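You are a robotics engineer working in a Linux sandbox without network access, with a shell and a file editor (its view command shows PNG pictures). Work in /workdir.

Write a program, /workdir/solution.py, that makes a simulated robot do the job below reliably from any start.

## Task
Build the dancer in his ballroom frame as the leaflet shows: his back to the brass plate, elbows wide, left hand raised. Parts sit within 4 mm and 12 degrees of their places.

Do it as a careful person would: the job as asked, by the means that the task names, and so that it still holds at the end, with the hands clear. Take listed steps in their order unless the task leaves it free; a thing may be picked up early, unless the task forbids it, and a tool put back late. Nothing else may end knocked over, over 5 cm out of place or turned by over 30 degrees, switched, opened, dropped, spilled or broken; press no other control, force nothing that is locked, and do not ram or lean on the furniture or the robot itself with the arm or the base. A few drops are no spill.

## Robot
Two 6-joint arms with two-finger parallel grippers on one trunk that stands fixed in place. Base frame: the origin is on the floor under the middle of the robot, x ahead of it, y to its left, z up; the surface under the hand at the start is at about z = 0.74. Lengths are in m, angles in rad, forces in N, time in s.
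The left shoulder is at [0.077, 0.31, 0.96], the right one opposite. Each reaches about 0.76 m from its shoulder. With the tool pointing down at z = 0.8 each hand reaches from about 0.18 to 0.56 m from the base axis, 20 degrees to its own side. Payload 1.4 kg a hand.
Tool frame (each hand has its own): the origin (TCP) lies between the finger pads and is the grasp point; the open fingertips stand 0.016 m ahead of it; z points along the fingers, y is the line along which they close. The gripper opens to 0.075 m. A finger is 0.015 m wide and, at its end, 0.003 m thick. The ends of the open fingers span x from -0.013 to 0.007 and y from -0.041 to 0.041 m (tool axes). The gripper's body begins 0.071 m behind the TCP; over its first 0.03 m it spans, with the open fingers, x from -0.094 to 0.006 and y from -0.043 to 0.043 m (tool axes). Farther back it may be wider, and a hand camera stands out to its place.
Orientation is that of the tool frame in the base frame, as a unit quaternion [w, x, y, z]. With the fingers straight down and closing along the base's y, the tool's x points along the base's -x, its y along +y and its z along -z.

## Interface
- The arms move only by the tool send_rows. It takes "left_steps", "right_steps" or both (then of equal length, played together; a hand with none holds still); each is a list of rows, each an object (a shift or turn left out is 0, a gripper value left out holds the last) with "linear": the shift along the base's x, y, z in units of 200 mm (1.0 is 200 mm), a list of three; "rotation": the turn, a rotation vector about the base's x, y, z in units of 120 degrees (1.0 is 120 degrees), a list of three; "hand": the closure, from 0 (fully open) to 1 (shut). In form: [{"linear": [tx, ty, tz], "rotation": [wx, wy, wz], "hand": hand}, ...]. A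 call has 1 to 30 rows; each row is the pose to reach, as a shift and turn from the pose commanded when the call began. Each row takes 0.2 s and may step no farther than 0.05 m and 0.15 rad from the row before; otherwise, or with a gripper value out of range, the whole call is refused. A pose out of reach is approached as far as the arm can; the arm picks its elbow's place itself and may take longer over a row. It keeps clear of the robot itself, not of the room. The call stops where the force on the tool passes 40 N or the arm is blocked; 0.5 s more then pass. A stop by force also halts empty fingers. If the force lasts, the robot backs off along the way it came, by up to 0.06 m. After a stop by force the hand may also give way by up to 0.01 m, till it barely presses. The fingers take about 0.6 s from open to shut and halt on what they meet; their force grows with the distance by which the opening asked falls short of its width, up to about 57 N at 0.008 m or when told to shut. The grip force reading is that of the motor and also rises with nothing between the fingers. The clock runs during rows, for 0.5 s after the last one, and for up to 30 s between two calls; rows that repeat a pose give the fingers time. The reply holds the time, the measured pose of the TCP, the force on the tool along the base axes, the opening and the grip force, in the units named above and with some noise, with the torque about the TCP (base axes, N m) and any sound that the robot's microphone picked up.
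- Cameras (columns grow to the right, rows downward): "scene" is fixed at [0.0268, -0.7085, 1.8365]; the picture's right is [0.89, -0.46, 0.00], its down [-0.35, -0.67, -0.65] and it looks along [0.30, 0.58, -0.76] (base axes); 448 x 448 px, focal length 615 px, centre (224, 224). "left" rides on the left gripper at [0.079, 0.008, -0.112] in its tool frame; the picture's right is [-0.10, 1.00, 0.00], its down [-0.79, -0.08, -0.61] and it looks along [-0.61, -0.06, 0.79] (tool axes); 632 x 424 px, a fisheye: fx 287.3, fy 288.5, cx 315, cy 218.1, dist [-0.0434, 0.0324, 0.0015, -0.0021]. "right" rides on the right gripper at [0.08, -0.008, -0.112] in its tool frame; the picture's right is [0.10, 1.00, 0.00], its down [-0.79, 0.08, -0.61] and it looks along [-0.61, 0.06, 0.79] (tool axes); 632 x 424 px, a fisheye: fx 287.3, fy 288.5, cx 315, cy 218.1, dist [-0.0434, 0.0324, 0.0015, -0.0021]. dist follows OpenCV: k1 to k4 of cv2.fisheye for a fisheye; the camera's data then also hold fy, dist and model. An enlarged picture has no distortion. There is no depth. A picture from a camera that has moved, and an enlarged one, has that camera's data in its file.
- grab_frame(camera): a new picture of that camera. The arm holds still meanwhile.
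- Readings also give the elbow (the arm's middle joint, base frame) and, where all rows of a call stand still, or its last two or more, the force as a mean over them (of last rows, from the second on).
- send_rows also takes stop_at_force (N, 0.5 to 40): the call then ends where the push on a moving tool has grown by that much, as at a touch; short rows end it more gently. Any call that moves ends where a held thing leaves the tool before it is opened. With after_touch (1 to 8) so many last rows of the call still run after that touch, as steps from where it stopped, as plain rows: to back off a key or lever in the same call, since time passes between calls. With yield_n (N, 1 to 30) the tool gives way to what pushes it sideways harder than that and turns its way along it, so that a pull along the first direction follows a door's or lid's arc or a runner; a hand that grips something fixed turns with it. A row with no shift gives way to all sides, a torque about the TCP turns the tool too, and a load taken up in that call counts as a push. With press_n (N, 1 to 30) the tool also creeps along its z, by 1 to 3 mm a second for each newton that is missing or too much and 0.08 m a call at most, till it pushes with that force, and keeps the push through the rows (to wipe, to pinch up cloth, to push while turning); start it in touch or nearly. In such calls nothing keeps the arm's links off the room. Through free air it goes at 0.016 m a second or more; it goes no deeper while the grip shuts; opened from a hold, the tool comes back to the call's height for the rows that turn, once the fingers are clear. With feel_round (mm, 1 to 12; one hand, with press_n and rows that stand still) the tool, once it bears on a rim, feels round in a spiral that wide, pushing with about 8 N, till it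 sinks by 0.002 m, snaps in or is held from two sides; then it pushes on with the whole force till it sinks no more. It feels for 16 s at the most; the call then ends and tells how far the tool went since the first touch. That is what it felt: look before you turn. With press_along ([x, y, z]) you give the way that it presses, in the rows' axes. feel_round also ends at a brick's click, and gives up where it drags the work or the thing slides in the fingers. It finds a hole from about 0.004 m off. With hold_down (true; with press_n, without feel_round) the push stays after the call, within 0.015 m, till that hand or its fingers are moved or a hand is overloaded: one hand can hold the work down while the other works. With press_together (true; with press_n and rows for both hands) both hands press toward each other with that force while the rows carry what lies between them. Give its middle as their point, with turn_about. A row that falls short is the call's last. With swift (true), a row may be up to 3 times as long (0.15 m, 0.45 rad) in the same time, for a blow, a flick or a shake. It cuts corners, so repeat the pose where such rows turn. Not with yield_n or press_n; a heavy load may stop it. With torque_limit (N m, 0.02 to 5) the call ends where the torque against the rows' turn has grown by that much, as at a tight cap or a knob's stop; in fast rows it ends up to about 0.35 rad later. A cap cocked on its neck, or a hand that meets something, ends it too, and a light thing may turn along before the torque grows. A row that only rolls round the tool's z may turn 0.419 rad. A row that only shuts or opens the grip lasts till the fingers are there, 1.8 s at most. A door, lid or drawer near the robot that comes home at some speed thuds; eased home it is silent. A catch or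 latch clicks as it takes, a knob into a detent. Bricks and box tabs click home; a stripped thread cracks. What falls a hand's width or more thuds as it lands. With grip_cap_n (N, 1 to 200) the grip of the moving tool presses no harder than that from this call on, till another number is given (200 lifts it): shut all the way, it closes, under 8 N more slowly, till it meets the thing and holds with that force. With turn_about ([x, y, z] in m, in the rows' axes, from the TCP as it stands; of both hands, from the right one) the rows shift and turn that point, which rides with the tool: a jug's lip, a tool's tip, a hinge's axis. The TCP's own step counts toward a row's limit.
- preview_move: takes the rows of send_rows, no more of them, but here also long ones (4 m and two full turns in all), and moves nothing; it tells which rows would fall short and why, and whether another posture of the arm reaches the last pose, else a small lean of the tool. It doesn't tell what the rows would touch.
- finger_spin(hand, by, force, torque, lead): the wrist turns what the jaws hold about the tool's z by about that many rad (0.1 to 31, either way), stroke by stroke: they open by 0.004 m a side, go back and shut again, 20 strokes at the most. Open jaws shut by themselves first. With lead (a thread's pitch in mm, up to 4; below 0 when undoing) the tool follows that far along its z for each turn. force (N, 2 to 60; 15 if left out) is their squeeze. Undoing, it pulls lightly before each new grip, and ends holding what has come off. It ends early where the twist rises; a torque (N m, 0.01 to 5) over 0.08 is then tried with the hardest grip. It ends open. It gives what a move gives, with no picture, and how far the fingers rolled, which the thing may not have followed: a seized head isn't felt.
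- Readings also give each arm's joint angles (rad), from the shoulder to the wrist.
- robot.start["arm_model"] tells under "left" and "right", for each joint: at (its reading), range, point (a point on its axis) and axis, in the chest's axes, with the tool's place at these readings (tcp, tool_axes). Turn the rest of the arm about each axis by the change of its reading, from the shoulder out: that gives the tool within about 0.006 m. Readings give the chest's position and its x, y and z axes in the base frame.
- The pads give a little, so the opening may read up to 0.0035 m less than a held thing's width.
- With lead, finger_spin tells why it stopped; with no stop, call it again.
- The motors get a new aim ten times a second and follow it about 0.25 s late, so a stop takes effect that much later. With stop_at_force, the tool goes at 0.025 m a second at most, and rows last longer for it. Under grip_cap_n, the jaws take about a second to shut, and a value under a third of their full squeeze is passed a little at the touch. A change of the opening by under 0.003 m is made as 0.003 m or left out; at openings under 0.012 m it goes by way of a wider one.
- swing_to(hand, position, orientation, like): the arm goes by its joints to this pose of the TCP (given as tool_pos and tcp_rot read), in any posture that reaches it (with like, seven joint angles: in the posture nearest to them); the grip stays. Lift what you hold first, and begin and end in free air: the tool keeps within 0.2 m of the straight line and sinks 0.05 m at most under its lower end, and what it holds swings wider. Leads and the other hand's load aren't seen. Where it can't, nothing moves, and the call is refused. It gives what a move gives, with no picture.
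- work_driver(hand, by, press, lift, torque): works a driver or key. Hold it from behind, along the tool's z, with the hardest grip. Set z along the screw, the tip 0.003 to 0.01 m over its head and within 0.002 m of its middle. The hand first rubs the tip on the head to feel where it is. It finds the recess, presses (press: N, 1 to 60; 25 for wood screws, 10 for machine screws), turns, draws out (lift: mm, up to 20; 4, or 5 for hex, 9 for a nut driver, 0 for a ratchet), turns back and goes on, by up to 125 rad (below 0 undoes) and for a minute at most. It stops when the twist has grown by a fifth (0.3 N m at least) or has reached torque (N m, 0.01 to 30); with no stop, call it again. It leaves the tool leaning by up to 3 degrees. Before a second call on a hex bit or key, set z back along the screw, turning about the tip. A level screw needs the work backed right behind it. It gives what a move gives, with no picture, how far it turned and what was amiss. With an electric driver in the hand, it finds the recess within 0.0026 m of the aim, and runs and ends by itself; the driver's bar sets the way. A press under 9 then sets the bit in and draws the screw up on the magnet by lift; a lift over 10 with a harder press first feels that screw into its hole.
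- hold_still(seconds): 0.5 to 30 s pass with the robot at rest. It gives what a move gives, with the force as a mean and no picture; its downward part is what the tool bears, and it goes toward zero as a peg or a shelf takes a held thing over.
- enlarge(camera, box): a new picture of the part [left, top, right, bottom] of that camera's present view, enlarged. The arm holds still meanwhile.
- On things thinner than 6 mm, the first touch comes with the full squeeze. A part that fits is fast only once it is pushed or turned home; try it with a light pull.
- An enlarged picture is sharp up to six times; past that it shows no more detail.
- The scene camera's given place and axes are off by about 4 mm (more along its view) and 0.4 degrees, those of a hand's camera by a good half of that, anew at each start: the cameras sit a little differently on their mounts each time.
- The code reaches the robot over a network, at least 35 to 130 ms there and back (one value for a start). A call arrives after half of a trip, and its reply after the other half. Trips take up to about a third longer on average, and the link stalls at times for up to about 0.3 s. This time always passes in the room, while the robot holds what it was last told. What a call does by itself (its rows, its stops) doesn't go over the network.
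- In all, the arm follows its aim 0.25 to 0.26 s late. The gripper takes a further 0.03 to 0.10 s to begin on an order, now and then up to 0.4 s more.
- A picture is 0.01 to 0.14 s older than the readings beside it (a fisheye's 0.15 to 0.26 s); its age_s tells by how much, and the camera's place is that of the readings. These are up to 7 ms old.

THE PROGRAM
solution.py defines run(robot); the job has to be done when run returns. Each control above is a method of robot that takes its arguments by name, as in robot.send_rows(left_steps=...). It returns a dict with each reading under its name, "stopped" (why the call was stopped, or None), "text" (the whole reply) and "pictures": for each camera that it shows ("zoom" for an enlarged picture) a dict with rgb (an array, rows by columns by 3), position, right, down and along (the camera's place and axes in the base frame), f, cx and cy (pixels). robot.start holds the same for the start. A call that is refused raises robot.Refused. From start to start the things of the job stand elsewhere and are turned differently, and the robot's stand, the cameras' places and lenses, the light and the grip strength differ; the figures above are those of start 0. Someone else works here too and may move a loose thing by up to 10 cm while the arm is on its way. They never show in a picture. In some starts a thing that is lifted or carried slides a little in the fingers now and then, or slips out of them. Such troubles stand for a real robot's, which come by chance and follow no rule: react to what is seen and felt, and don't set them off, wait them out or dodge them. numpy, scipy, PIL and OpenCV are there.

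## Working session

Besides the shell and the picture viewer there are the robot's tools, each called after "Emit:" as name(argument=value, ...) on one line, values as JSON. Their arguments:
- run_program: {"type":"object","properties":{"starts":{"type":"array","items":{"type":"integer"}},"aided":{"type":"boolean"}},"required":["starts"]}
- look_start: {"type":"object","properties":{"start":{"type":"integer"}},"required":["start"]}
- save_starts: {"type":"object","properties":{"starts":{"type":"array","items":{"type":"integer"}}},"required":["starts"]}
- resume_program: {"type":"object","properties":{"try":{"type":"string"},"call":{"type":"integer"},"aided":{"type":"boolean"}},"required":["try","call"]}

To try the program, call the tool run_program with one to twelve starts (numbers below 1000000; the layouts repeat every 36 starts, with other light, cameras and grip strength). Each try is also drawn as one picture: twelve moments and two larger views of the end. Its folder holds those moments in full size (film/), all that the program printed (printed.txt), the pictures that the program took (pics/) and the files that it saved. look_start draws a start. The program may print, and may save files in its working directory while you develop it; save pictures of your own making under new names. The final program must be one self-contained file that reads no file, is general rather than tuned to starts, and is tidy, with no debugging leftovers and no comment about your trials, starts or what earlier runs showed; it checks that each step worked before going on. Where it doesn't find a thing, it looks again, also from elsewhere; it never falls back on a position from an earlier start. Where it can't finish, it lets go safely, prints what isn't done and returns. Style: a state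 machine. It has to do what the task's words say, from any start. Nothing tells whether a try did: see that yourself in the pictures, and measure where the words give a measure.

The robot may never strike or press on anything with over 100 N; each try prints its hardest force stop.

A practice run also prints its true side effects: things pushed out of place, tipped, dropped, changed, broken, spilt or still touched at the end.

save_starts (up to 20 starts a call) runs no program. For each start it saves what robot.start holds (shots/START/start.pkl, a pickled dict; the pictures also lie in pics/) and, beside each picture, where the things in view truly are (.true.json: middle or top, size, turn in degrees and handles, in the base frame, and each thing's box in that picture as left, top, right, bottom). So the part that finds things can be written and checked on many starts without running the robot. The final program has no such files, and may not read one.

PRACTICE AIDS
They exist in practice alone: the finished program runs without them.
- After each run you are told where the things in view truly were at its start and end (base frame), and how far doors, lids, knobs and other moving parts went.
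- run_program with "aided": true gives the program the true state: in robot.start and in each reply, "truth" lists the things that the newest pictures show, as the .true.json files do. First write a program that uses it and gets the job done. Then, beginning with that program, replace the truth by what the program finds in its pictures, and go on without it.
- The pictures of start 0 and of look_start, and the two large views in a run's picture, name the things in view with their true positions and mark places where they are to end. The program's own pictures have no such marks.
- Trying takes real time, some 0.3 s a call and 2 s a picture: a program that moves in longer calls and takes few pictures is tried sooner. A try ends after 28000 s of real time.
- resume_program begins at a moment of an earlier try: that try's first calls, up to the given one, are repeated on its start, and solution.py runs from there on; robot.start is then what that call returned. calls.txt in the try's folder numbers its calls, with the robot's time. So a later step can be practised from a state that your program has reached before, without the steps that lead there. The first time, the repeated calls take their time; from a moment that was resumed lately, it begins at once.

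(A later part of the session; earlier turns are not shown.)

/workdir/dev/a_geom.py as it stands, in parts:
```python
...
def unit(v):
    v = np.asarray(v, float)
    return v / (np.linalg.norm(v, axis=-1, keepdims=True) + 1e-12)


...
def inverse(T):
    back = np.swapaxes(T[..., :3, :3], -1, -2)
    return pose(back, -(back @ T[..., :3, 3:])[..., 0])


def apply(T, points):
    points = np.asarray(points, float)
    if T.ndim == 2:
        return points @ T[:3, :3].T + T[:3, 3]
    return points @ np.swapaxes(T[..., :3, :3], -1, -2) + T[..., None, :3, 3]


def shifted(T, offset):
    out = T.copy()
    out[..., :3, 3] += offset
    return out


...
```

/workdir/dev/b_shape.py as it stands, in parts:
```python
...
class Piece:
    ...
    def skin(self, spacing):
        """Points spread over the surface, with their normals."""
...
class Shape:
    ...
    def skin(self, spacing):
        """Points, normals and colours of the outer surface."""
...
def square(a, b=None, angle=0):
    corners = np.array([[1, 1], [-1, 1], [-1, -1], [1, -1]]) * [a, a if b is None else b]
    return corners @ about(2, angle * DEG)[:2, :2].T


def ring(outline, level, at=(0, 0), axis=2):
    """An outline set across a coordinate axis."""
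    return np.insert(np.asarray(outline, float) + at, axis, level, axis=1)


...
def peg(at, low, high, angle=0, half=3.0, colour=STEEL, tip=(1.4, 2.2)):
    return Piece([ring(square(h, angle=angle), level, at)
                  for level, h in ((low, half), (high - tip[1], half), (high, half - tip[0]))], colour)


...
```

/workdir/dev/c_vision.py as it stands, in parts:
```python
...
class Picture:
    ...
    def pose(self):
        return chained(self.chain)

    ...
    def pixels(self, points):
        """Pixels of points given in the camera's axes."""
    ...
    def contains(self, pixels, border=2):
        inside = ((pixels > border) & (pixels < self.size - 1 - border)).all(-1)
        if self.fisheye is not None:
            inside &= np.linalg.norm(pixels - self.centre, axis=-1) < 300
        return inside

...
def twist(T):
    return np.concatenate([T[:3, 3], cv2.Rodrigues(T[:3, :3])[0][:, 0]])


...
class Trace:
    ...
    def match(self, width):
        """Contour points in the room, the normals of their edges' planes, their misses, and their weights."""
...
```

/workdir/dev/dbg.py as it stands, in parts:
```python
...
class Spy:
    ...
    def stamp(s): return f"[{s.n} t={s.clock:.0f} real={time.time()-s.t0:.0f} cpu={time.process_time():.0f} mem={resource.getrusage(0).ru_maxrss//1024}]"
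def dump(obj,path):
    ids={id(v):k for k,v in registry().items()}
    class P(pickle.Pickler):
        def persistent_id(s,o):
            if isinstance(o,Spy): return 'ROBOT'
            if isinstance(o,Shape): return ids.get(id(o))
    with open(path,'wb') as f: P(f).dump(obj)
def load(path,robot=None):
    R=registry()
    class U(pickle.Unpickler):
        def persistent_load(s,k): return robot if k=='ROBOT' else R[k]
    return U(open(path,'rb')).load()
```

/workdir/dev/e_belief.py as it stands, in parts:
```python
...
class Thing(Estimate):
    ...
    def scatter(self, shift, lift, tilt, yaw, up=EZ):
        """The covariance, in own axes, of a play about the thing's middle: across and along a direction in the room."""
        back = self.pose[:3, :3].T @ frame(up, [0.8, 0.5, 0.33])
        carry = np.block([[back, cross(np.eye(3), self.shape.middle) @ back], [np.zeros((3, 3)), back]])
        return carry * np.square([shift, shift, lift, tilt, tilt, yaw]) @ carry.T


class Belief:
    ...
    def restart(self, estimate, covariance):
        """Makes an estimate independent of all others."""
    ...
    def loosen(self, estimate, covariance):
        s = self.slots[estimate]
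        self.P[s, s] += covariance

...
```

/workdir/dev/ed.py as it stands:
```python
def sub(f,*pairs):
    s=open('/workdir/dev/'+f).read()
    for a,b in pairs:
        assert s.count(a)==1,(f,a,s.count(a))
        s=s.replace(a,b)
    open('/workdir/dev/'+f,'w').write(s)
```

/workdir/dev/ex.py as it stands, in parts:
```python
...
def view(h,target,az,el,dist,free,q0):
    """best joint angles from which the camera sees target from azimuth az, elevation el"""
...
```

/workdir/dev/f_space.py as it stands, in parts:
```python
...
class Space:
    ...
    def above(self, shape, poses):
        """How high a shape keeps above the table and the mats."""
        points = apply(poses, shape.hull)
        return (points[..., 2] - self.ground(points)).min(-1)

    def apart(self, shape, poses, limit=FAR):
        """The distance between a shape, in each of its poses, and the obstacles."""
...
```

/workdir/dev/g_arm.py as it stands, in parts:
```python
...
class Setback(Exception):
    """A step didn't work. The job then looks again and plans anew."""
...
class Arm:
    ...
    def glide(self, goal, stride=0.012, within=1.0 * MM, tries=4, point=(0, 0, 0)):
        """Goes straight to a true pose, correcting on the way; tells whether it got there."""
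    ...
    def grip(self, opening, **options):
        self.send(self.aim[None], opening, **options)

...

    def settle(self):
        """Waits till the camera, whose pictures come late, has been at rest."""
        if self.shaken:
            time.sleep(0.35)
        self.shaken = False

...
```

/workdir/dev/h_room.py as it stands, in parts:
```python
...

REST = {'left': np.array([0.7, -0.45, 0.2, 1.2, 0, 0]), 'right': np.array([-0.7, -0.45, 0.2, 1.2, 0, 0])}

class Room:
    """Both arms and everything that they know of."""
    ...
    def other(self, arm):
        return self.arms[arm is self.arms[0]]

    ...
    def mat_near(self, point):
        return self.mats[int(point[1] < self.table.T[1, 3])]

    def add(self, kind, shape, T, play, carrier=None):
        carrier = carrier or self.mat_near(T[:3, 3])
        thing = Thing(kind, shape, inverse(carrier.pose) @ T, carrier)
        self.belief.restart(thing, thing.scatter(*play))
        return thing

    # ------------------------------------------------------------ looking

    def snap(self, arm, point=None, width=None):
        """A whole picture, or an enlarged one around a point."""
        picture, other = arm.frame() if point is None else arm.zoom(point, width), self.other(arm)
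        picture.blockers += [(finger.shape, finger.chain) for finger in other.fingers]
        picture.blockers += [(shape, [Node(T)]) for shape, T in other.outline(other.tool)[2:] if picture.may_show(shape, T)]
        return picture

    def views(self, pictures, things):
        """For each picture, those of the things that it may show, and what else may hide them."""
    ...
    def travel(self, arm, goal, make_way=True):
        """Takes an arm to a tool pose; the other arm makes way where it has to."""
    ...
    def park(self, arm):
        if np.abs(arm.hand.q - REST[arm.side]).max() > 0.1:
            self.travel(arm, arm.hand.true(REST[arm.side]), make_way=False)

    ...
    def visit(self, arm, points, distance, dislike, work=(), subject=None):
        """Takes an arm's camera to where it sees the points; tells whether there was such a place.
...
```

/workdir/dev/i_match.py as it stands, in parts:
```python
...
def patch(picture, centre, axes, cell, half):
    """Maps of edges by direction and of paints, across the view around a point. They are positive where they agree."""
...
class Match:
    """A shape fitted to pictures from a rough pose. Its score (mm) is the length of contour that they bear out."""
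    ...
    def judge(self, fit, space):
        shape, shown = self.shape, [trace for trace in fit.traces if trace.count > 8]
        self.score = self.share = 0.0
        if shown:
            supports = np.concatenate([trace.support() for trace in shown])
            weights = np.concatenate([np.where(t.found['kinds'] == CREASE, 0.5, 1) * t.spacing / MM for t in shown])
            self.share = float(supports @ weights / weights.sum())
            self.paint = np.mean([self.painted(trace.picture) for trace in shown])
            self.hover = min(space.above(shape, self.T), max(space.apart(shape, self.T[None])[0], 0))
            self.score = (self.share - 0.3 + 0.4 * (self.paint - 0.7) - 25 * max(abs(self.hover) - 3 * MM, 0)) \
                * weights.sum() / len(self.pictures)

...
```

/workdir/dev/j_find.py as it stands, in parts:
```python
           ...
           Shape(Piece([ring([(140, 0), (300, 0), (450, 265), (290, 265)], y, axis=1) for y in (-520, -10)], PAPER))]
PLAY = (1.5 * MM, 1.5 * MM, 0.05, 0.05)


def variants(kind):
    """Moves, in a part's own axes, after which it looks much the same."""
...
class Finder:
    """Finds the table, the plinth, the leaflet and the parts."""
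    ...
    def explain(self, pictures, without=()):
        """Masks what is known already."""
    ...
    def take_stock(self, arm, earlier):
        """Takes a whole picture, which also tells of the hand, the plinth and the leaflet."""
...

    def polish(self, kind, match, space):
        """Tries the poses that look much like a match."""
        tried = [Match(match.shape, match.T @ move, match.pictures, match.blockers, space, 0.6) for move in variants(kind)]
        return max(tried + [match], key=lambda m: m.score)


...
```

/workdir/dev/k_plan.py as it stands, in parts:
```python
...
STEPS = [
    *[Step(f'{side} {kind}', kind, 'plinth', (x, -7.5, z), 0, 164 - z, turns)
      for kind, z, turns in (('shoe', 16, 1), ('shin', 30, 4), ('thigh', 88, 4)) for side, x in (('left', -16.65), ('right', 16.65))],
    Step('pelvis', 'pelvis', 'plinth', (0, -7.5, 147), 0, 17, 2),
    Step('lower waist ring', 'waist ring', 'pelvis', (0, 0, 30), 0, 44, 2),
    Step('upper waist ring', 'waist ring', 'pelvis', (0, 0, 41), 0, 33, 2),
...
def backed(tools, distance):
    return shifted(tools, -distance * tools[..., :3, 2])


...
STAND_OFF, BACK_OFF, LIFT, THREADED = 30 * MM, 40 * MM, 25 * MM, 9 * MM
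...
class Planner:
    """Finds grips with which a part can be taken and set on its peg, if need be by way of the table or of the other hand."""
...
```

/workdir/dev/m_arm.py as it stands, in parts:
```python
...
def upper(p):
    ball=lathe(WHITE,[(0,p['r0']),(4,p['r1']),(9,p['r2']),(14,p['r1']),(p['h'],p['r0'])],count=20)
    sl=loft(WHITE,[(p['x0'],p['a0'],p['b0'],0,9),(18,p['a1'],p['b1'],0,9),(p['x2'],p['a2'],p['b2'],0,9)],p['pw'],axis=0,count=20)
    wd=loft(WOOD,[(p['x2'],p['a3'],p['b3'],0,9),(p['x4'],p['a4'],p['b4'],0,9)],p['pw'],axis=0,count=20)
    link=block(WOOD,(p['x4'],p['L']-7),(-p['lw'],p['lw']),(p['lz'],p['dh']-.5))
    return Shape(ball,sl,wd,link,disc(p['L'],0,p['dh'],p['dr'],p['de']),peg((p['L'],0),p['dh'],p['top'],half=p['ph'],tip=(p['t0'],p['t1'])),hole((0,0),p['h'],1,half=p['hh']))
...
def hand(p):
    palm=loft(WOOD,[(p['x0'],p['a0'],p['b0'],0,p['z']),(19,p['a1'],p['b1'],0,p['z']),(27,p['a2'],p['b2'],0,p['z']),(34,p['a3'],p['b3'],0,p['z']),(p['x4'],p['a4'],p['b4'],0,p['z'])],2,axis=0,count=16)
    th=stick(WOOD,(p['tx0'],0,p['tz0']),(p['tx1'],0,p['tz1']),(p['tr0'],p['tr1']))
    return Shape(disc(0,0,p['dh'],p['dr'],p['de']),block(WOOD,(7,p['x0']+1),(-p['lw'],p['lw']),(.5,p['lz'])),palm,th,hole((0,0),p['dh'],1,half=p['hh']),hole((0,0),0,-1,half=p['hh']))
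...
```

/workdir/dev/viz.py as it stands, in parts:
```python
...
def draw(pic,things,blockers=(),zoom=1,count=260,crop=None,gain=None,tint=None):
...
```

```bash
cd /workdir/dev; python - <<'E'
from ed import sub
sub('i_match.py',
('''            self.hover = min(space.above(shape, self.T), max(space.apart(shape, self.T[None])[0], 0))
''','''            self.hover = min(space.above(shape, self.T), max(space.apart(shape, self.T[None])[0], 0)) if space else 0
'''))
sub('j_find.py',
('''    def polish(self, kind, match, space):''','''    def examine(self, part, pictures, moves):
        """Settles the pose of a part from pictures of this moment; False if it isn't there.
        moves: other poses to try, in its own axes."""
        room, holder = self.room, self.room.holder(part)
        fingers = [finger for arm in room.arms for finger in arm.fingers]
        self.explain(pictures, [part])
        blockers = [(t.shape, t.chain) for t in room.things if t.kind != 'mat' and t is not part]
        space = None if holder else room.space(without=[part])
        room.observe(pictures, fingers, 3 * MM)
        matches = [Match(part.shape, part.pose @ move, pictures, blockers, space, 0.8) for move in moves]
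        best = max(matches, key=lambda match: match.score + 0.04 * abs(match.score) * (match is matches[0]))
        print('   examine',part.kind,' '.join(f'{m.share:.2f}/{m.score:.0f}' for m in matches),'moved',twist(inverse(part.pose)@best.T)*1000)
        if best.share < 0.45:
            return False
        room.assume(part, best.T, part.carrier)
        return (room.observe(pictures, [part] + fingers, 2.5 * MM)[part] or 0) > 0.4

    def polish(self, kind, match, space):'''),
("PLAY = (1.5 * MM, 1.5 * MM, 0.05, 0.05)\n",""))
sub('h_room.py',
("REST = {","PLAY, GRIP_PLAY = (1.5 * MM, 1.5 * MM, 0.05, 0.05), (2 * MM, 0.7 * MM, 0.04, 0.08)\nREST = {"),
('''    # ------------------------------------------------------------ looking
''','''    def assume(self, part, T, carrier):
        """Takes a part to be in about this pose, whatever was known before."""
        part.put(T, carrier)
        held = isinstance(carrier, Hand)
        self.belief.restart(part, part.scatter(*GRIP_PLAY, carrier.T[:3, 1]) if held else part.scatter(*PLAY))

    # ------------------------------------------------------------ looking
'''))
E
cat > l_job.py <<'E'
from k_plan import *


# ---------------------------------------------------------------- the job

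class Job:
    """A state machine. Each state does one thing, checks it, and gives the next state."""

    def __init__(self, robot):
        self.room = Room(robot)
        self.finder, self.planner = Finder(self.room), Planner(self.room)
        self.built, self.step, self.part, self.plan = {}, None, None, None
        self.avoid, self.pictures = [], []

    def run(self, state):
        while state:
            try:
                state = state()
            except Setback as setback:
                print(f'{self.step.name if self.step else "survey"}: {setback}')
                state = self.recover

    # ------------------------------------------------------------ helpers

    @property
    def arm(self):
        return self.plan.arm

    @property
    def bearer(self):
        return self.built.get(self.step.bearer, self.room.plinth)

    def tool_at(self, height):
        """The tool's pose in which the held part is that high above its seat."""
        return self.bearer.pose @ shifted(self.plan.goal, height * EZ) @ inverse(self.part.T)

    def off_seat(self):
        """The part's pose as seen from its seat."""
        return inverse(self.bearer.pose @ self.plan.goal) @ self.part.pose

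    def watch(self, points, work):
        """Sets the other arm's camera to see the points from across the working arm's view."""
        room = self.room
        own = unit((work[0] @ self.arm.camera)[:3, 3] - points.mean(0))
        watcher = room.other(self.arm)
        if not room.visit(watcher, points, 0.26, lambda ways: 4 * (ways @ own) ** 2 + 2 * np.abs(ways[:, 2] - 0.4), work, self.part):
            room.park(watcher)
        for arm in room.arms:
            self.finder.take_stock(arm, [])

    def look(self, point, width):
        """Enlarged pictures of a place from each hand that faces it."""
        self.pictures = [self.room.snap(arm, point, width) for arm in self.room.arms if arm.faces(point)]
        return self.pictures

    def look_at_part(self):
        return self.look(self.part.middle, 2.2 * self.part.shape.radius + 30 * MM)

    def look_at_peg(self, reach):
        """Learns how the held part stands to the figure."""
        room, part = self.room, self.part
        tip = apply(self.bearer.pose @ self.plan.goal, self.step.length * EZ)
        points = np.concatenate([apply(part.pose, part.shape.hull), [tip - 0.03 * EZ]])
        middle = (points.min(0) + points.max(0)) / 2
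        pictures = self.look(middle, 2 * np.linalg.norm(points - middle, axis=1).max() + 25 * MM)
        near = [thing for thing in self.built.values() if thing is self.bearer or np.linalg.norm(thing.middle - tip) < 0.08]
        verdict = room.observe(pictures, [part, room.plinth] + near + self.arm.fingers, reach)
        print('   peg',{t.kind:None if v is None else round(v,2) for t,v in verdict.items()},'off',twist(self.off_seat())*1000,'hold',twist(inverse(self.plan.hold)@inverse(part.T))*1000)
        if min(verdict[part] or 0, verdict[self.bearer] or 0) < 0.3:
            raise Setback('the part or its peg is not where it should be')

    # ------------------------------------------------------------ states

    def survey(self):
        self.finder.survey()
        return self.choose

    def choose(self):
        """Takes up the leaflet's next step, with the part that is easiest to bring."""
        self.step, self.avoid = next((step for step in STEPS if step.name not in self.built), None), []
        if self.step is None:
            return None
        loose = [part for part in self.room.parts if part.kind == self.step.kind and part not in self.built.values()]
        plans = list(filter(None, [self.planner.plan(part, self.step, self.bearer) for part in loose]))
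        self.plan = min(plans, key=lambda plan: plan.cost)
        self.part = self.plan.part
        return self.approach

    def decide(self):
        """Plans the part's next move from where it is now."""
        self.plan = self.planner.plan(self.part, self.step, self.bearer, self.avoid)
        if self.arm.held is not self.part:
            return self.approach
        return {'seat': self.carry, 'table': self.put_down, 'air': self.offer}[self.plan.way]

    def approach(self):
        """Brings the open hand before the part, and looks at it closely."""
        room, arm, part = self.room, self.arm, self.part
        before = part.pose
        tool = before @ self.plan.hold
        arm.grip(self.plan.opening)
        room.travel(arm, backed(tool, BACK_OFF))
        if not room.holder(part):
            self.watch(apply(before, part.shape.skin(part.shape.radius / 2)[0]), [tool, backed(tool, BACK_OFF), shifted(tool, LIFT * EZ)])
        if not self.finder.examine(part, self.look_at_part(), variants(part.kind)):
            raise Setback('the part is not where it was')
        shift, angle = gap(before @ self.plan.hold, part.pose @ self.plan.hold)
        return self.take if shift < 6 * MM and angle < 10 * DEG else self.decide

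    def take(self):
        """Closes the fingers on the part, and frees it from the table or from the other hand."""
        room, arm, part, plan = self.room, self.arm, self.part, self.plan
        giver = room.holder(part)
        arm.glide(backed(part.pose @ plan.hold, 10 * MM), within=1.5 * MM)
        room.observe(self.look_at_part(), [part] + arm.fingers, 3 * MM)
        arm.glide(part.pose @ plan.hold, stride=6 * MM, within=0.6 * MM)
        print('   take miss',twist(inverse(part.pose@plan.hold)@arm.tool)*1000)
        arm.grip(0)
        print('   width',plan.width*1000,arm.opening*1000)
        if not -5 * MM < arm.opening - plan.width < 3 * MM:
            raise Setback('the fingers missed the part')
        arm.held = part
        if giver:
            self.let_go(giver, 8 * MM)
        room.assume(part, arm.tool @ inverse(plan.hold), arm.hand)
        if not giver:
            arm.glide(shifted(arm.tool, LIFT * EZ), within=3 * MM)
        return self.gauge

    def gauge(self):
        """Measures how the part sits in the fingers."""
        if not self.finder.examine(self.part, self.look_at_part(), variants(self.part.kind)):
            raise Setback('the part is not in the fingers')
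        return self.decide

    def let_go(self, arm, wider):
        arm.grip(arm.opening + 1.5 * MM + wider)
        arm.held = None
        arm.glide(backed(arm.tool, BACK_OFF), within=4 * MM)

    def put_down(self):
        """Sets the part on a free place of the table."""
        room, arm, part = self.room, self.arm, self.part
        tool = self.plan.goal @ inverse(part.T)
        room.travel(arm, shifted(tool, LIFT * EZ))
        self.finder.take_stock(arm, [])
        arm.glide(shifted(tool, 0.5 * MM * EZ), stride=8 * MM)
        room.assume(part, self.plan.goal, room.mat_near(part.middle))
        self.let_go(arm, 11 * MM)
        if not self.finder.examine(part, [room.snap(arm, part.middle, 2.2 * part.shape.radius + 30 * MM)], [np.eye(4)]):
            raise Setback('the part did not stay as it was put down')
        return self.decide

    def offer(self):
        """Holds the part out for the other hand."""
        self.room.travel(self.arm, self.plan.goal @ inverse(self.part.T))
        return self.decide

    def carry(self):
        """Brings the part above its peg."""
        step, plan = self.step, self.plan
        self.room.travel(self.arm, self.tool_at(step.length + STAND_OFF))
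        work = [self.tool_at(step.length + h) for h in (3 * MM, STAND_OFF)] + [backed(self.tool_at(plan.release), d) for d in (0, BACK_OFF)]
        seat = self.bearer.pose @ plan.goal
        self.watch(apply(seat, np.concatenate([ring(square(0.006), step.length + h) for h in (-0.006, 0.002, 0.008)])), work)
        self.room.belief.loosen(self.part, self.part.scatter(*GRIP_PLAY, self.arm.tool[:3, 1]))
        self.look_at_peg(5 * MM)
        return self.align

    def align(self):
        """Brings the hole just above the peg's tip."""
        arm, length = self.arm, self.step.length
        for height in (10 * MM, 3 * MM, 2.5 * MM, 2 * MM, 2 * MM):
            arm.glide(self.tool_at(length + height), within=0.5 * MM, point=self.part.T[:3, 3])
            print('   glided',twist(self.off_seat())*1000)
            self.look_at_peg(2.5 * MM)
            off = twist(self.off_seat())
            if off[2] < length + 5 * MM and np.linalg.norm(off[:2]) < 0.6 * MM and np.linalg.norm(off[3:]) < 2 * DEG:
                break
        return self.thread

    def thread(self):
        """Lowers the hole over the peg's tip."""
        arm, step = self.arm, self.step
        arm.glide(self.tool_at(max(step.length - THREADED, self.plan.release)), stride=3 * MM, point=self.part.T[:3, 3])
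        print('   threaded',twist(self.off_seat())*1000,'lead',arm.lead*1000,arm.force)
        self.look_at_peg(4 * MM)
        return self.lower

    def lower(self):
        """Guides the part down its peg, and lets go."""
        room, arm, part = self.room, self.arm, self.part
        arm.glide(self.tool_at(self.plan.release), point=part.T[:3, 3])
        print('   lowered',twist(self.off_seat())*1000,'lead',arm.lead*1000,arm.force)
        room.assume(part, self.bearer.pose @ self.plan.goal, room.plinth)
        self.let_go(arm, 6 * MM)
        return self.verify

    def verify(self):
        """Checks that the part sits on its seat."""
        room, part = self.room, self.part
        room.belief.loosen(room.plinth, room.plinth.scatter(1.5 * MM, 0, 0, 0.02))
        pictures = self.look_at_part()
        verdict = room.observe(pictures, [room.plinth] + list(self.built.values()), 5 * MM)
        ok = self.finder.examine(part, pictures, [pose(position=h * EZ) for h in np.arange(0, self.plan.release + 4 * MM, 5 * MM)])
        room.observe(pictures, [room.plinth, part] + list(self.built.values()), 2 * MM)
        print('   verify',ok,verdict[room.plinth],twist(self.off_seat())*1000)
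        self.built[self.step.name] = part
        return self.choose

    def recover(self):
        return None
E
python - <<'E'
from ed import sub
sub('g_arm.py',('''    def settle(self):''','''    def faces(self, point):
        seen = apply(inverse(self.tool @ self.camera), point)
        return bool(seen[2] > 0.6 * np.linalg.norm(seen) and self.lens.contains(self.lens.pixels(seen), 25))

    def settle(self):'''))
E
cat > drive.py <<'E'
"""dev driver: logs states, checkpoints each step, draws fits"""
import os,sys,glob,json,traceback
from l_job import *
import dbg,viz
np.set_printoptions(precision=1,suppress=True,linewidth=200)
def drive(robot,stop=None,resume=None,patch=None):
    sys.stdout=open('log.txt','w',1);os.makedirs('ck',exist_ok=True);os.makedirs('v',exist_ok=True)
    robot=dbg.Spy(robot)
    if resume:
        path,n=resume;obj=dbg.load(path,robot);robot.n=n
        if isinstance(obj,Finder):
            J=Job.__new__(Job);J.room,J.finder,J.planner=obj.room,obj,Planner(obj.room);J.built={};J.step=J.part=J.plan=None;J.avoid=[];J.pictures=[];name='choose'
        else: J,name=obj
    else: J=Job(robot);name='survey'
    if patch: patch(J)
    cnt=[0]
    obs=Room.observe
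    def observe(room,pictures,things,*a,**k):
        v=obs(room,pictures,things,*a,**k)
        if any(p.fisheye is None for p in pictures) and any(t.kind not in('finger',) for t in things) and J.step:
            ims=[viz.draw(p,th,bl,count=150) for p,th,bl in room.views(pictures,things)]
            h=max(i.shape[0] for i in ims);im=np.hstack([np.pad(i,((0,h-i.shape[0]),(0,0),(0,0))) for i in ims])
            cv2.imwrite(f'v/{robot.n:04d}.jpg',im[...,::-1],[1,85])
        return v
    Room.observe=observe
    state=getattr(J,name)
    while state:
        name=state.__name__
        p=J.plan
        print(robot.stamp(),name.upper(),J.step.name if J.step else '',f'{p.arm.side} {p.way} c{p.cost:.1f} w{p.width*1000:.0f} rel{p.release*1000:.0f}' if p and name in('approach','carry','put_down','offer') else '')
        if name in('choose','decide','carry','recover','align'): 
            J.pictures=[];dbg.dump((J,name),f'ck/{robot.n:04d}_{name}.pkl')
        if stop and stop(J,name): break
        try: state=J.advance(state) if hasattr(J,'advance') else state()
        except Setback as e: print('SETBACK',e);state=J.recover
        except Exception: traceback.print_exc(file=sys.stdout);break
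    print(robot.stamp(),'END')
E
cat > ../solution.py <<'E'
import os
os.environ['OMP_NUM_THREADS']=os.environ['OPENBLAS_NUM_THREADS']='1'
import sys;sys.path.insert(0,'/workdir/dev')
import drive
def run(robot):
    drive.drive(robot,resume=('/workdir/runs/015_start0/room.pkl',112),stop=lambda J,n:len(J.built)>=3)
E
```

```text
(no output)
```

Emit:
resume_program(try="runs/015_start0", call=112)

```text
start 0: the program ran to its end; ended at 336 s after 190 calls; force stops 0; side effects: none; picture: runs/016_start0/film.png
truly, at the start (base frame, m): figure plinth middle [0.384, 0.175, 0.822], turned -106.0 degrees; toy shoe middle [0.278, 0.451, 0.753], turned -116.0 degrees; toy shoe middle [0.339, 0.007, 0.755], turned -5.0 degrees; pelvis block middle [0.54, 0.38, 0.785], turned -90.0 degrees; chest block middle [0.54, -0.025, 0.795], turned -90.0 degrees; waist ring middle [0.368, 0.556, 0.751], turned 71.0 degrees; waist ring middle [0.277, -0.161, 0.751], turned -46.0 degrees; left scapula middle [0.44, 0.348, 0.754], turned -11.0 degrees; right scapula middle [0.457, -0.018, 0.775], turned -90.0 degrees; upper arm middle [0.388, 0.392, 0.757], turned 90.0 degrees; upper arm middle [0.388, -0.027, 0.757], turned -90.0 degrees; raised forearm middle [0.459, 0.464, 0.777], turned -169.0 degrees; level forearm middle [0.352, -0.214, 0.749], turned -6.0 degrees; raised hand middle [0.459, 0.541, 0.766], turned 88.0 degrees; level hand middle [0.422, -0.187, 0.758], turned 45.0 degrees; neck ring middle [0.377, 0.463, 0.753], turned -58.0 degrees
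truly, at the end (base frame, m): figure plinth middle [0.384, 0.175, 0.822], turned -106.0 degrees; toy shoe middle [0.394, 0.189, 0.765], turned -106.0 degrees; toy shoe middle [0.385, 0.158, 0.765], turned -106.0 degrees; pelvis block middle [0.54, 0.38, 0.785], turned -90.0 degrees; chest block middle [0.54, -0.025, 0.795], turned -90.0 degrees; waist ring middle [0.368, 0.556, 0.751], turned 71.0 degrees; waist ring middle [0.277, -0.161, 0.751], turned -46.0 degrees; left scapula middle [0.44, 0.348, 0.754], turned -11.0 degrees; right scapula middle [0.457, -0.018, 0.775], turned -90.0 degrees; upper arm middle [0.388, 0.392, 0.757], turned 90.0 degrees; upper arm middle [0.388, -0.027, 0.757], turned -90.0 degrees; raised forearm middle [0.459, 0.464, 0.777], turned -169.0 degrees; level forearm middle [0.352, -0.214, 0.749], turned -6.0 degrees; level hand middle [0.422, -0.187, 0.758], turned 45.0 degrees; neck ring middle [0.377, 0.463, 0.753], turned -58.0 degrees; toy head middle [0.457, -0.078, 0.769], turned -27.0 degrees
```

```bash
cd /workdir/runs/016_start0; cat log.txt
```

```text
[112 t=0 real=0 cpu=1 mem=93] CHOOSE  
[112 t=0 real=5 cpu=6 mem=130] APPROACH left shoe left seat c3.5 w21 rel24
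   examine shoe 0.86/110 0.38/25 0.43/31 0.71/85 moved [-0.1 -0.3  0.4  3.5  1.3  3.5]
[119 t=126 real=28 cpu=7 mem=158] TAKE left shoe 
   take miss [-0.3  0.4  0.1 -0.2 -1.6  1.3]
   width 20.956246014593013 19.400000000000002
[131 t=138 real=42 cpu=8 mem=171] GAUGE left shoe 
   examine shoe 0.84/64 0.48/17 0.44/13 0.70/48 moved [  0.    0.3   0.5  -1.  -11.1   8.5]
[133 t=138 real=46 cpu=8 mem=180] DECIDE left shoe 
[133 t=138 real=46 cpu=8 mem=180] CARRY left shoe left seat c2.1 w20 rel24
   peg {'shoe': 0.81, 'plinth': 0.8, 'finger': 0.86} off [ -0.2  -1.1 177.8  10.  -23.   -5.8] hold [  0.1  -0.1  -0.1 -13.   -0.7  -0.8]
[140 t=158 real=81 cpu=14 mem=189] ALIGN left shoe 
   glided [ -0.5  -1.6 158.6  -7.2   2.6  -2.5]
   peg {'shoe': 0.87, 'plinth': 0.78, 'finger': 0.85} off [  0.2  -1.8 157.6  -6.2   8.5  -2.3] hold [ 0.1 -0.1 -0.  -7.5  0.5 -0.9]
   glided [ -0.   -0.2 150.9  -0.4   4.3  -3.1]
   peg {'shoe': 0.87, 'plinth': 0.79, 'finger': 0.86} off [  0.4  -0.5 150.7   0.7   6.4  -4. ] hold [ 0.1 -0.1 -0.  -5.4  0.8 -1.2]
   glided [ -0.5  -0.7 149.8  -3.4   2.1   0.4]
   peg {'shoe': 0.87, 'plinth': 0.78, 'finger': 0.84} off [  0.1  -1.  149.6  -1.8   3.1  -1.9] hold [ 0.1 -0.1 -0.  -4.1  1.1 -1.3]
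   glided [ -1.3  -0.4 150.1  -1.4   1.2   3.1]
   peg {'shoe': 0.87, 'plinth': 0.78, 'finger': 0.84} off [ -0.4  -0.3 149.8   0.9   0.6   2.3] hold [ 0.1 -0.  -0.  -3.5  1.4 -1.4]
[165 t=176 real=112 cpu=15 mem=189] THREAD left shoe 
   threaded [  0.   -0.1 139.1   2.2  -3.3   3.9] lead [ 3.9  9.1  9.7 -2.5 -1.8  6.2] [ 0.7 -0.4  2. ]
   peg {'shoe': 0.85, 'plinth': 0.78, 'finger': 0.84} off [  0.1  -0.3 138.7   5.1  -1.7   4. ] hold [ 0.1 -0.  -0.  -3.9  1.8 -1.7]
[170 t=180 real=118 cpu=15 mem=189] LOWER left shoe 
   lowered [-0.1 -0.  23.7  4.6 -3.1  2.4] lead [ 1.4 10.9 13.6 -4.8 -2.3 -2.6] [0.7 0.5 1.6]
[185 t=196 real=139 cpu=15 mem=189] VERIFY left shoe 
   examine shoe 0.65/53 0.66/55 0.34/7 0.33/4 0.34/5 0.22/-12 moved [ 0.3 -0.3  2.1  2.6  7.8 -8. ]
   verify True 0.7871825572098766 [  0.1  -0.2   1.3   3.7  11.3 -10.6]
[187 t=196 real=143 cpu=16 mem=189] CHOOSE left shoe 
[187 t=196 real=148 cpu=20 mem=189] APPROACH right shoe left table c7.5 w21 rel0
   examine shoe 0.84/96 0.56/46 0.51/41 0.72/66 moved [ 0.2  1.6 -0.5  2.2 -5.1  2.4]
[195 t=219 real=179 cpu=26 mem=189] TAKE right shoe 
   take miss [-1.6  0.5 -1.5 -2.7 -1.4  1.1]
   width 20.769249776602337 19.400000000000002
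[209 t=233 real=195 cpu=26 mem=189] GAUGE right shoe 
   examine shoe 0.92/93 0.47/30 0.54/39 0.74/65 moved [-0.1  1.1 -1.2  6.2  8.8  0.4]
[211 t=233 real=199 cpu=27 mem=189] DECIDE right shoe 
[211 t=233 real=201 cpu=29 mem=189] PUT_DOWN right shoe left table c6.2 w20 rel0
   examine shoe 0.90/130 moved [ -1.7   2.9   1.9 -37.5  34.4  -1.1]
[225 t=249 real=224 cpu=29 mem=189] DECIDE right shoe 
[225 t=249 real=225 cpu=30 mem=189] APPROACH right shoe left seat c4.6 w51 rel24
   examine shoe 0.87/101 0.59/56 0.54/51 0.73/83 moved [ -0.2  -1.4  -1.2  32.2 -23.7   5.3]
[232 t=262 real=246 cpu=32 mem=189] TAKE right shoe 
   take miss [ 3.9  1.2 -1.  -4.7 10.5  0.7]
   width 51.14274174259281 49.7
[246 t=276 real=263 cpu=32 mem=189] GAUGE right shoe 
   examine shoe 0.88/88 0.54/43 0.49/35 0.64/56 moved [ 3.4  0.1 -1.9  1.1 -9.6  0.7]
[248 t=276 real=267 cpu=33 mem=193] DECIDE right shoe 
[248 t=276 real=267 cpu=33 mem=193] CARRY right shoe left seat c2.1 w51 rel24
   peg {'shoe': 0.89, 'plinth': 0.86, 'finger': 0.76} off [  3.8  -1.2 175.1 -12.4 -14.5   8.5] hold [-0.2 -0.1  0.1 -3.1  4.2  2.7]
[254 t=285 real=287 cpu=34 mem=199] ALIGN right shoe 
   glided [ -0.1  -0.3 158.3   1.8   1.8   0. ]
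   peg {'shoe': 0.84, 'plinth': 0.9, 'finger': 0.64} off [ -1.1  -0.8 158.6   0.4  -2.9   1.1] hold [-0.2 -0.1  0.  -2.8  5.4  3.4]
   glided [ -0.9  -0.7 149.6  -6.5   3.3   5.7]
   peg {'shoe': 0.7, 'plinth': 0.91, 'finger': 0.64} off [ -1.3  -1.8 149.6  -9.7   1.9   6.3] hold [-0.2 -0.1  0.  -2.4  4.4  4. ]
   glided [  0.7   0.8 151.    3.2  -3.5  -3.7]
   peg {'shoe': 0.76, 'plinth': 0.91, 'finger': 0.63} off [ -0.2  -0.  151.2   1.1  -5.8  -3.7] hold [-0.2 -0.1  0.  -2.2  4.3  4. ]
[272 t=298 real=313 cpu=35 mem=199] THREAD right shoe 
   threaded [  0.4   0.2 139.7   2.1   1.2   2.5] lead [ -1.5  -8.3  -9.1  13.  -13.7  -5.1] [ 2.4 -1.8 -1.8]
   peg {'shoe': 0.75, 'plinth': 0.9, 'finger': 0.61} off [ -0.4  -0.2 139.8   1.6  -1.5   1.6] hold [-0.2 -0.1  0.  -2.2  4.6  4.1]
[281 t=305 real=326 cpu=35 mem=199] LOWER right shoe 
   lowered [-0.   0.4 24.3  3.7  0.7  5.3] lead [  2.8  -8.5   7.2   9.7 -16.5   9.6] [ 1.2  0.9 -1.7]
[298 t=323 real=351 cpu=35 mem=199] VERIFY right shoe 
   examine shoe 0.53/36 0.53/36 0.44/19 0.42/15 0.39/11 0.31/1 moved [-0.2 -0.1  1.8  2.2 11.6 -2.7]
   verify True 0.7992007172485965 [-0.5 -0.1  0.8  6.  18.6 -7.9]
[300 t=323 real=355 cpu=36 mem=199] CHOOSE right shoe 
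[300 t=323 real=359 cpu=40 mem=199] APPROACH left shin left seat c0.3 w21 rel2
SETBACK no free way for the left arm
[302 t=336 real=373 cpu=43 mem=199] RECOVER left shin 
[302 t=336 real=373 cpu=43 mem=199] END
```

```bash
cd /workdir/runs/016_start0; ls v | tr '\n' ' '; python -c "
import cv2,numpy as np
ims=[cv2.imread(f'v/{n}.jpg') for n in ('0165','0187','0272','0300')]
ims=[cv2.resize(i,(960,int(i.shape[0]*960/i.shape[1]))) for i in ims]
h=max(i.shape[0] for i in ims);ims=[np.pad(i,((0,h-i.shape[0]),(0,0),(0,0))) for i in ims]
cv2.imwrite('/workdir/pics/t.png',np.vstack([np.hstack(ims[:2]),np.hstack(ims[2:])]));print(cv2.imread('v/0165.jpg').shape)"
cat > /workdir/dev/vs.py <<'E'
import cv2,numpy as np,sys
d=sys.argv[1];ims=[cv2.imread(f'/workdir/runs/{d}/v/{int(n):04d}.jpg') for n in sys.argv[2:]]
ims=[cv2.resize(i,None,fx=min(900/i.shape[1],450/i.shape[0]),fy=min(900/i.shape[1],450/i.shape[0]),interpolation=cv2.INTER_AREA) for i in ims]
ims=[np.pad(i,((0,450-i.shape[0]),(0,900-i.shape[1]),(0,0))) for i in ims]
for i,n in zip(ims,sys.argv[2:]): cv2.putText(i,n,(3,14),0,0.5,(0,255,255),1)
if len(ims)>1 and len(ims)%2: ims.append(ims[0]*0)
cv2.imwrite('/workdir/pics/t.png',ims[0] if len(ims)==1 else np.vstack([np.hstack(ims[k:k+2]) for k in range(0,len(ims),2)]))
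E
```

```text
0119.jpg 0124.jpg 0133.jpg 0140.jpg 0147.jpg 0153.jpg 0159.jpg 0165.jpg 0170.jpg 0187.jpg 0195.jpg 0200.jpg 0211.jpg 0225.jpg 0232.jpg 0237.jpg 0248.jpg 0254.jpg 0260.jpg 0266.jpg 0272.jpg 0281.jpg 0300.jpg (632, 1264, 3)
```

View /workdir/pics/t.png

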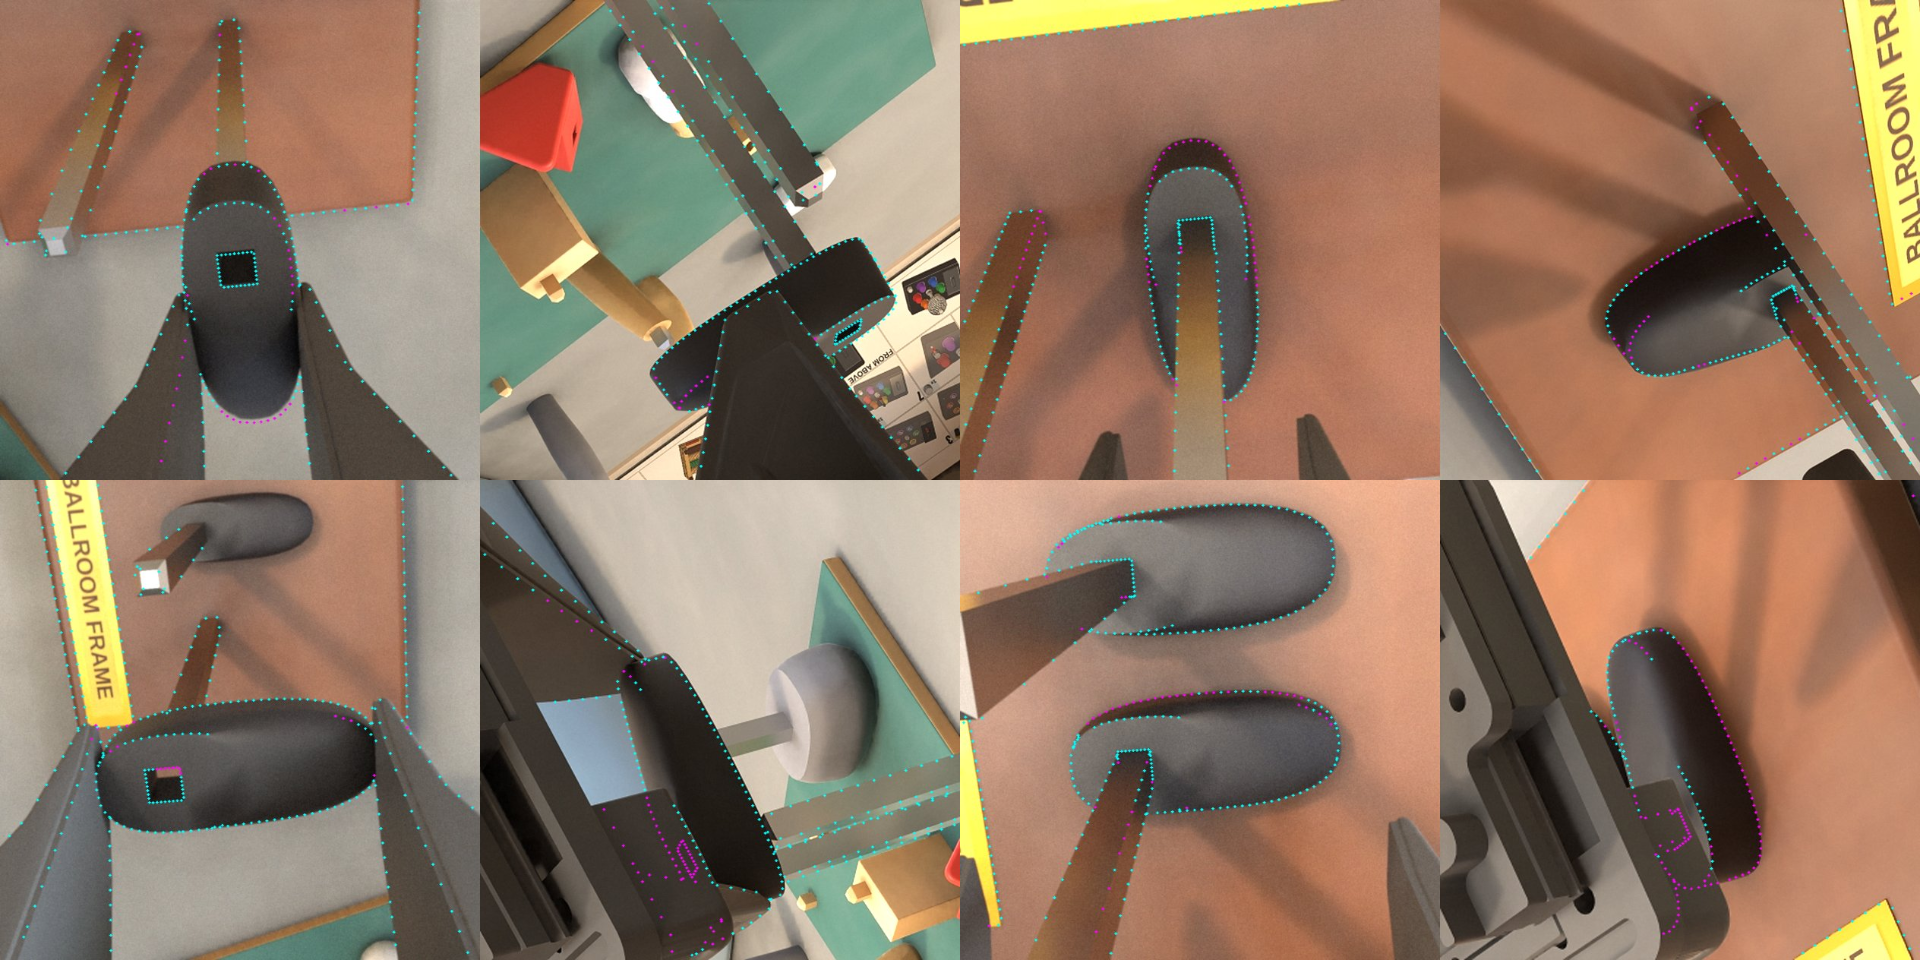

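```bash
cd /workdir; wc -l dev/*.py; cat solution.py
```

```text
   165 dev/a_geom.py
   240 dev/b_shape.py
   312 dev/c_vision.py
   130 dev/d_parts.py
    39 dev/dbg.py
    37 dev/drive.py
   162 dev/e_belief.py
     6 dev/ed.py
    77 dev/ex.py
    93 dev/f_space.py
    35 dev/fp.py
   156 dev/g_arm.py
   226 dev/h_room.py
   191 dev/i_match.py
   267 dev/j_find.py
   314 dev/k_plan.py
    33 dev/kin0.py
   212 dev/l_job.py
    26 dev/m_arm.py
    15 dev/m_body.py
    19 dev/m_chest.py
    29 dev/m_grip.py
    13 dev/m_pelvis.py
    30 dev/m_rest.py
    19 dev/m_rest2.py
    27 dev/m_room.py
    16 dev/m_scap.py
     8 dev/m_shoe.py
    17 dev/mod.py
    51 dev/sfit.py
    11 dev/sheet.py
     5 dev/show.py
    22 dev/sv.py
    19 dev/t1.py
    16 dev/t10.py
    21 dev/t2.py
    11 dev/t3.py
     9 dev/t4.py
    28 dev/t5.py
     9 dev/t6.py
     7 dev/t7.py
     9 dev/t8.py
    31 dev/t9.py
    15 dev/tab.py
    36 dev/viz.py
     7 dev/vs.py
  3221 total
import os
os.environ['OMP_NUM_THREADS']=os.environ['OPENBLAS_NUM_THREADS']='1'
import sys;sys.path.insert(0,'/workdir/dev')
import drive
def run(robot):
    drive.drive(robot,resume=('/workdir/runs/015_start0/room.pkl',112),stop=lambda J,n:len(J.built)>=3)
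```

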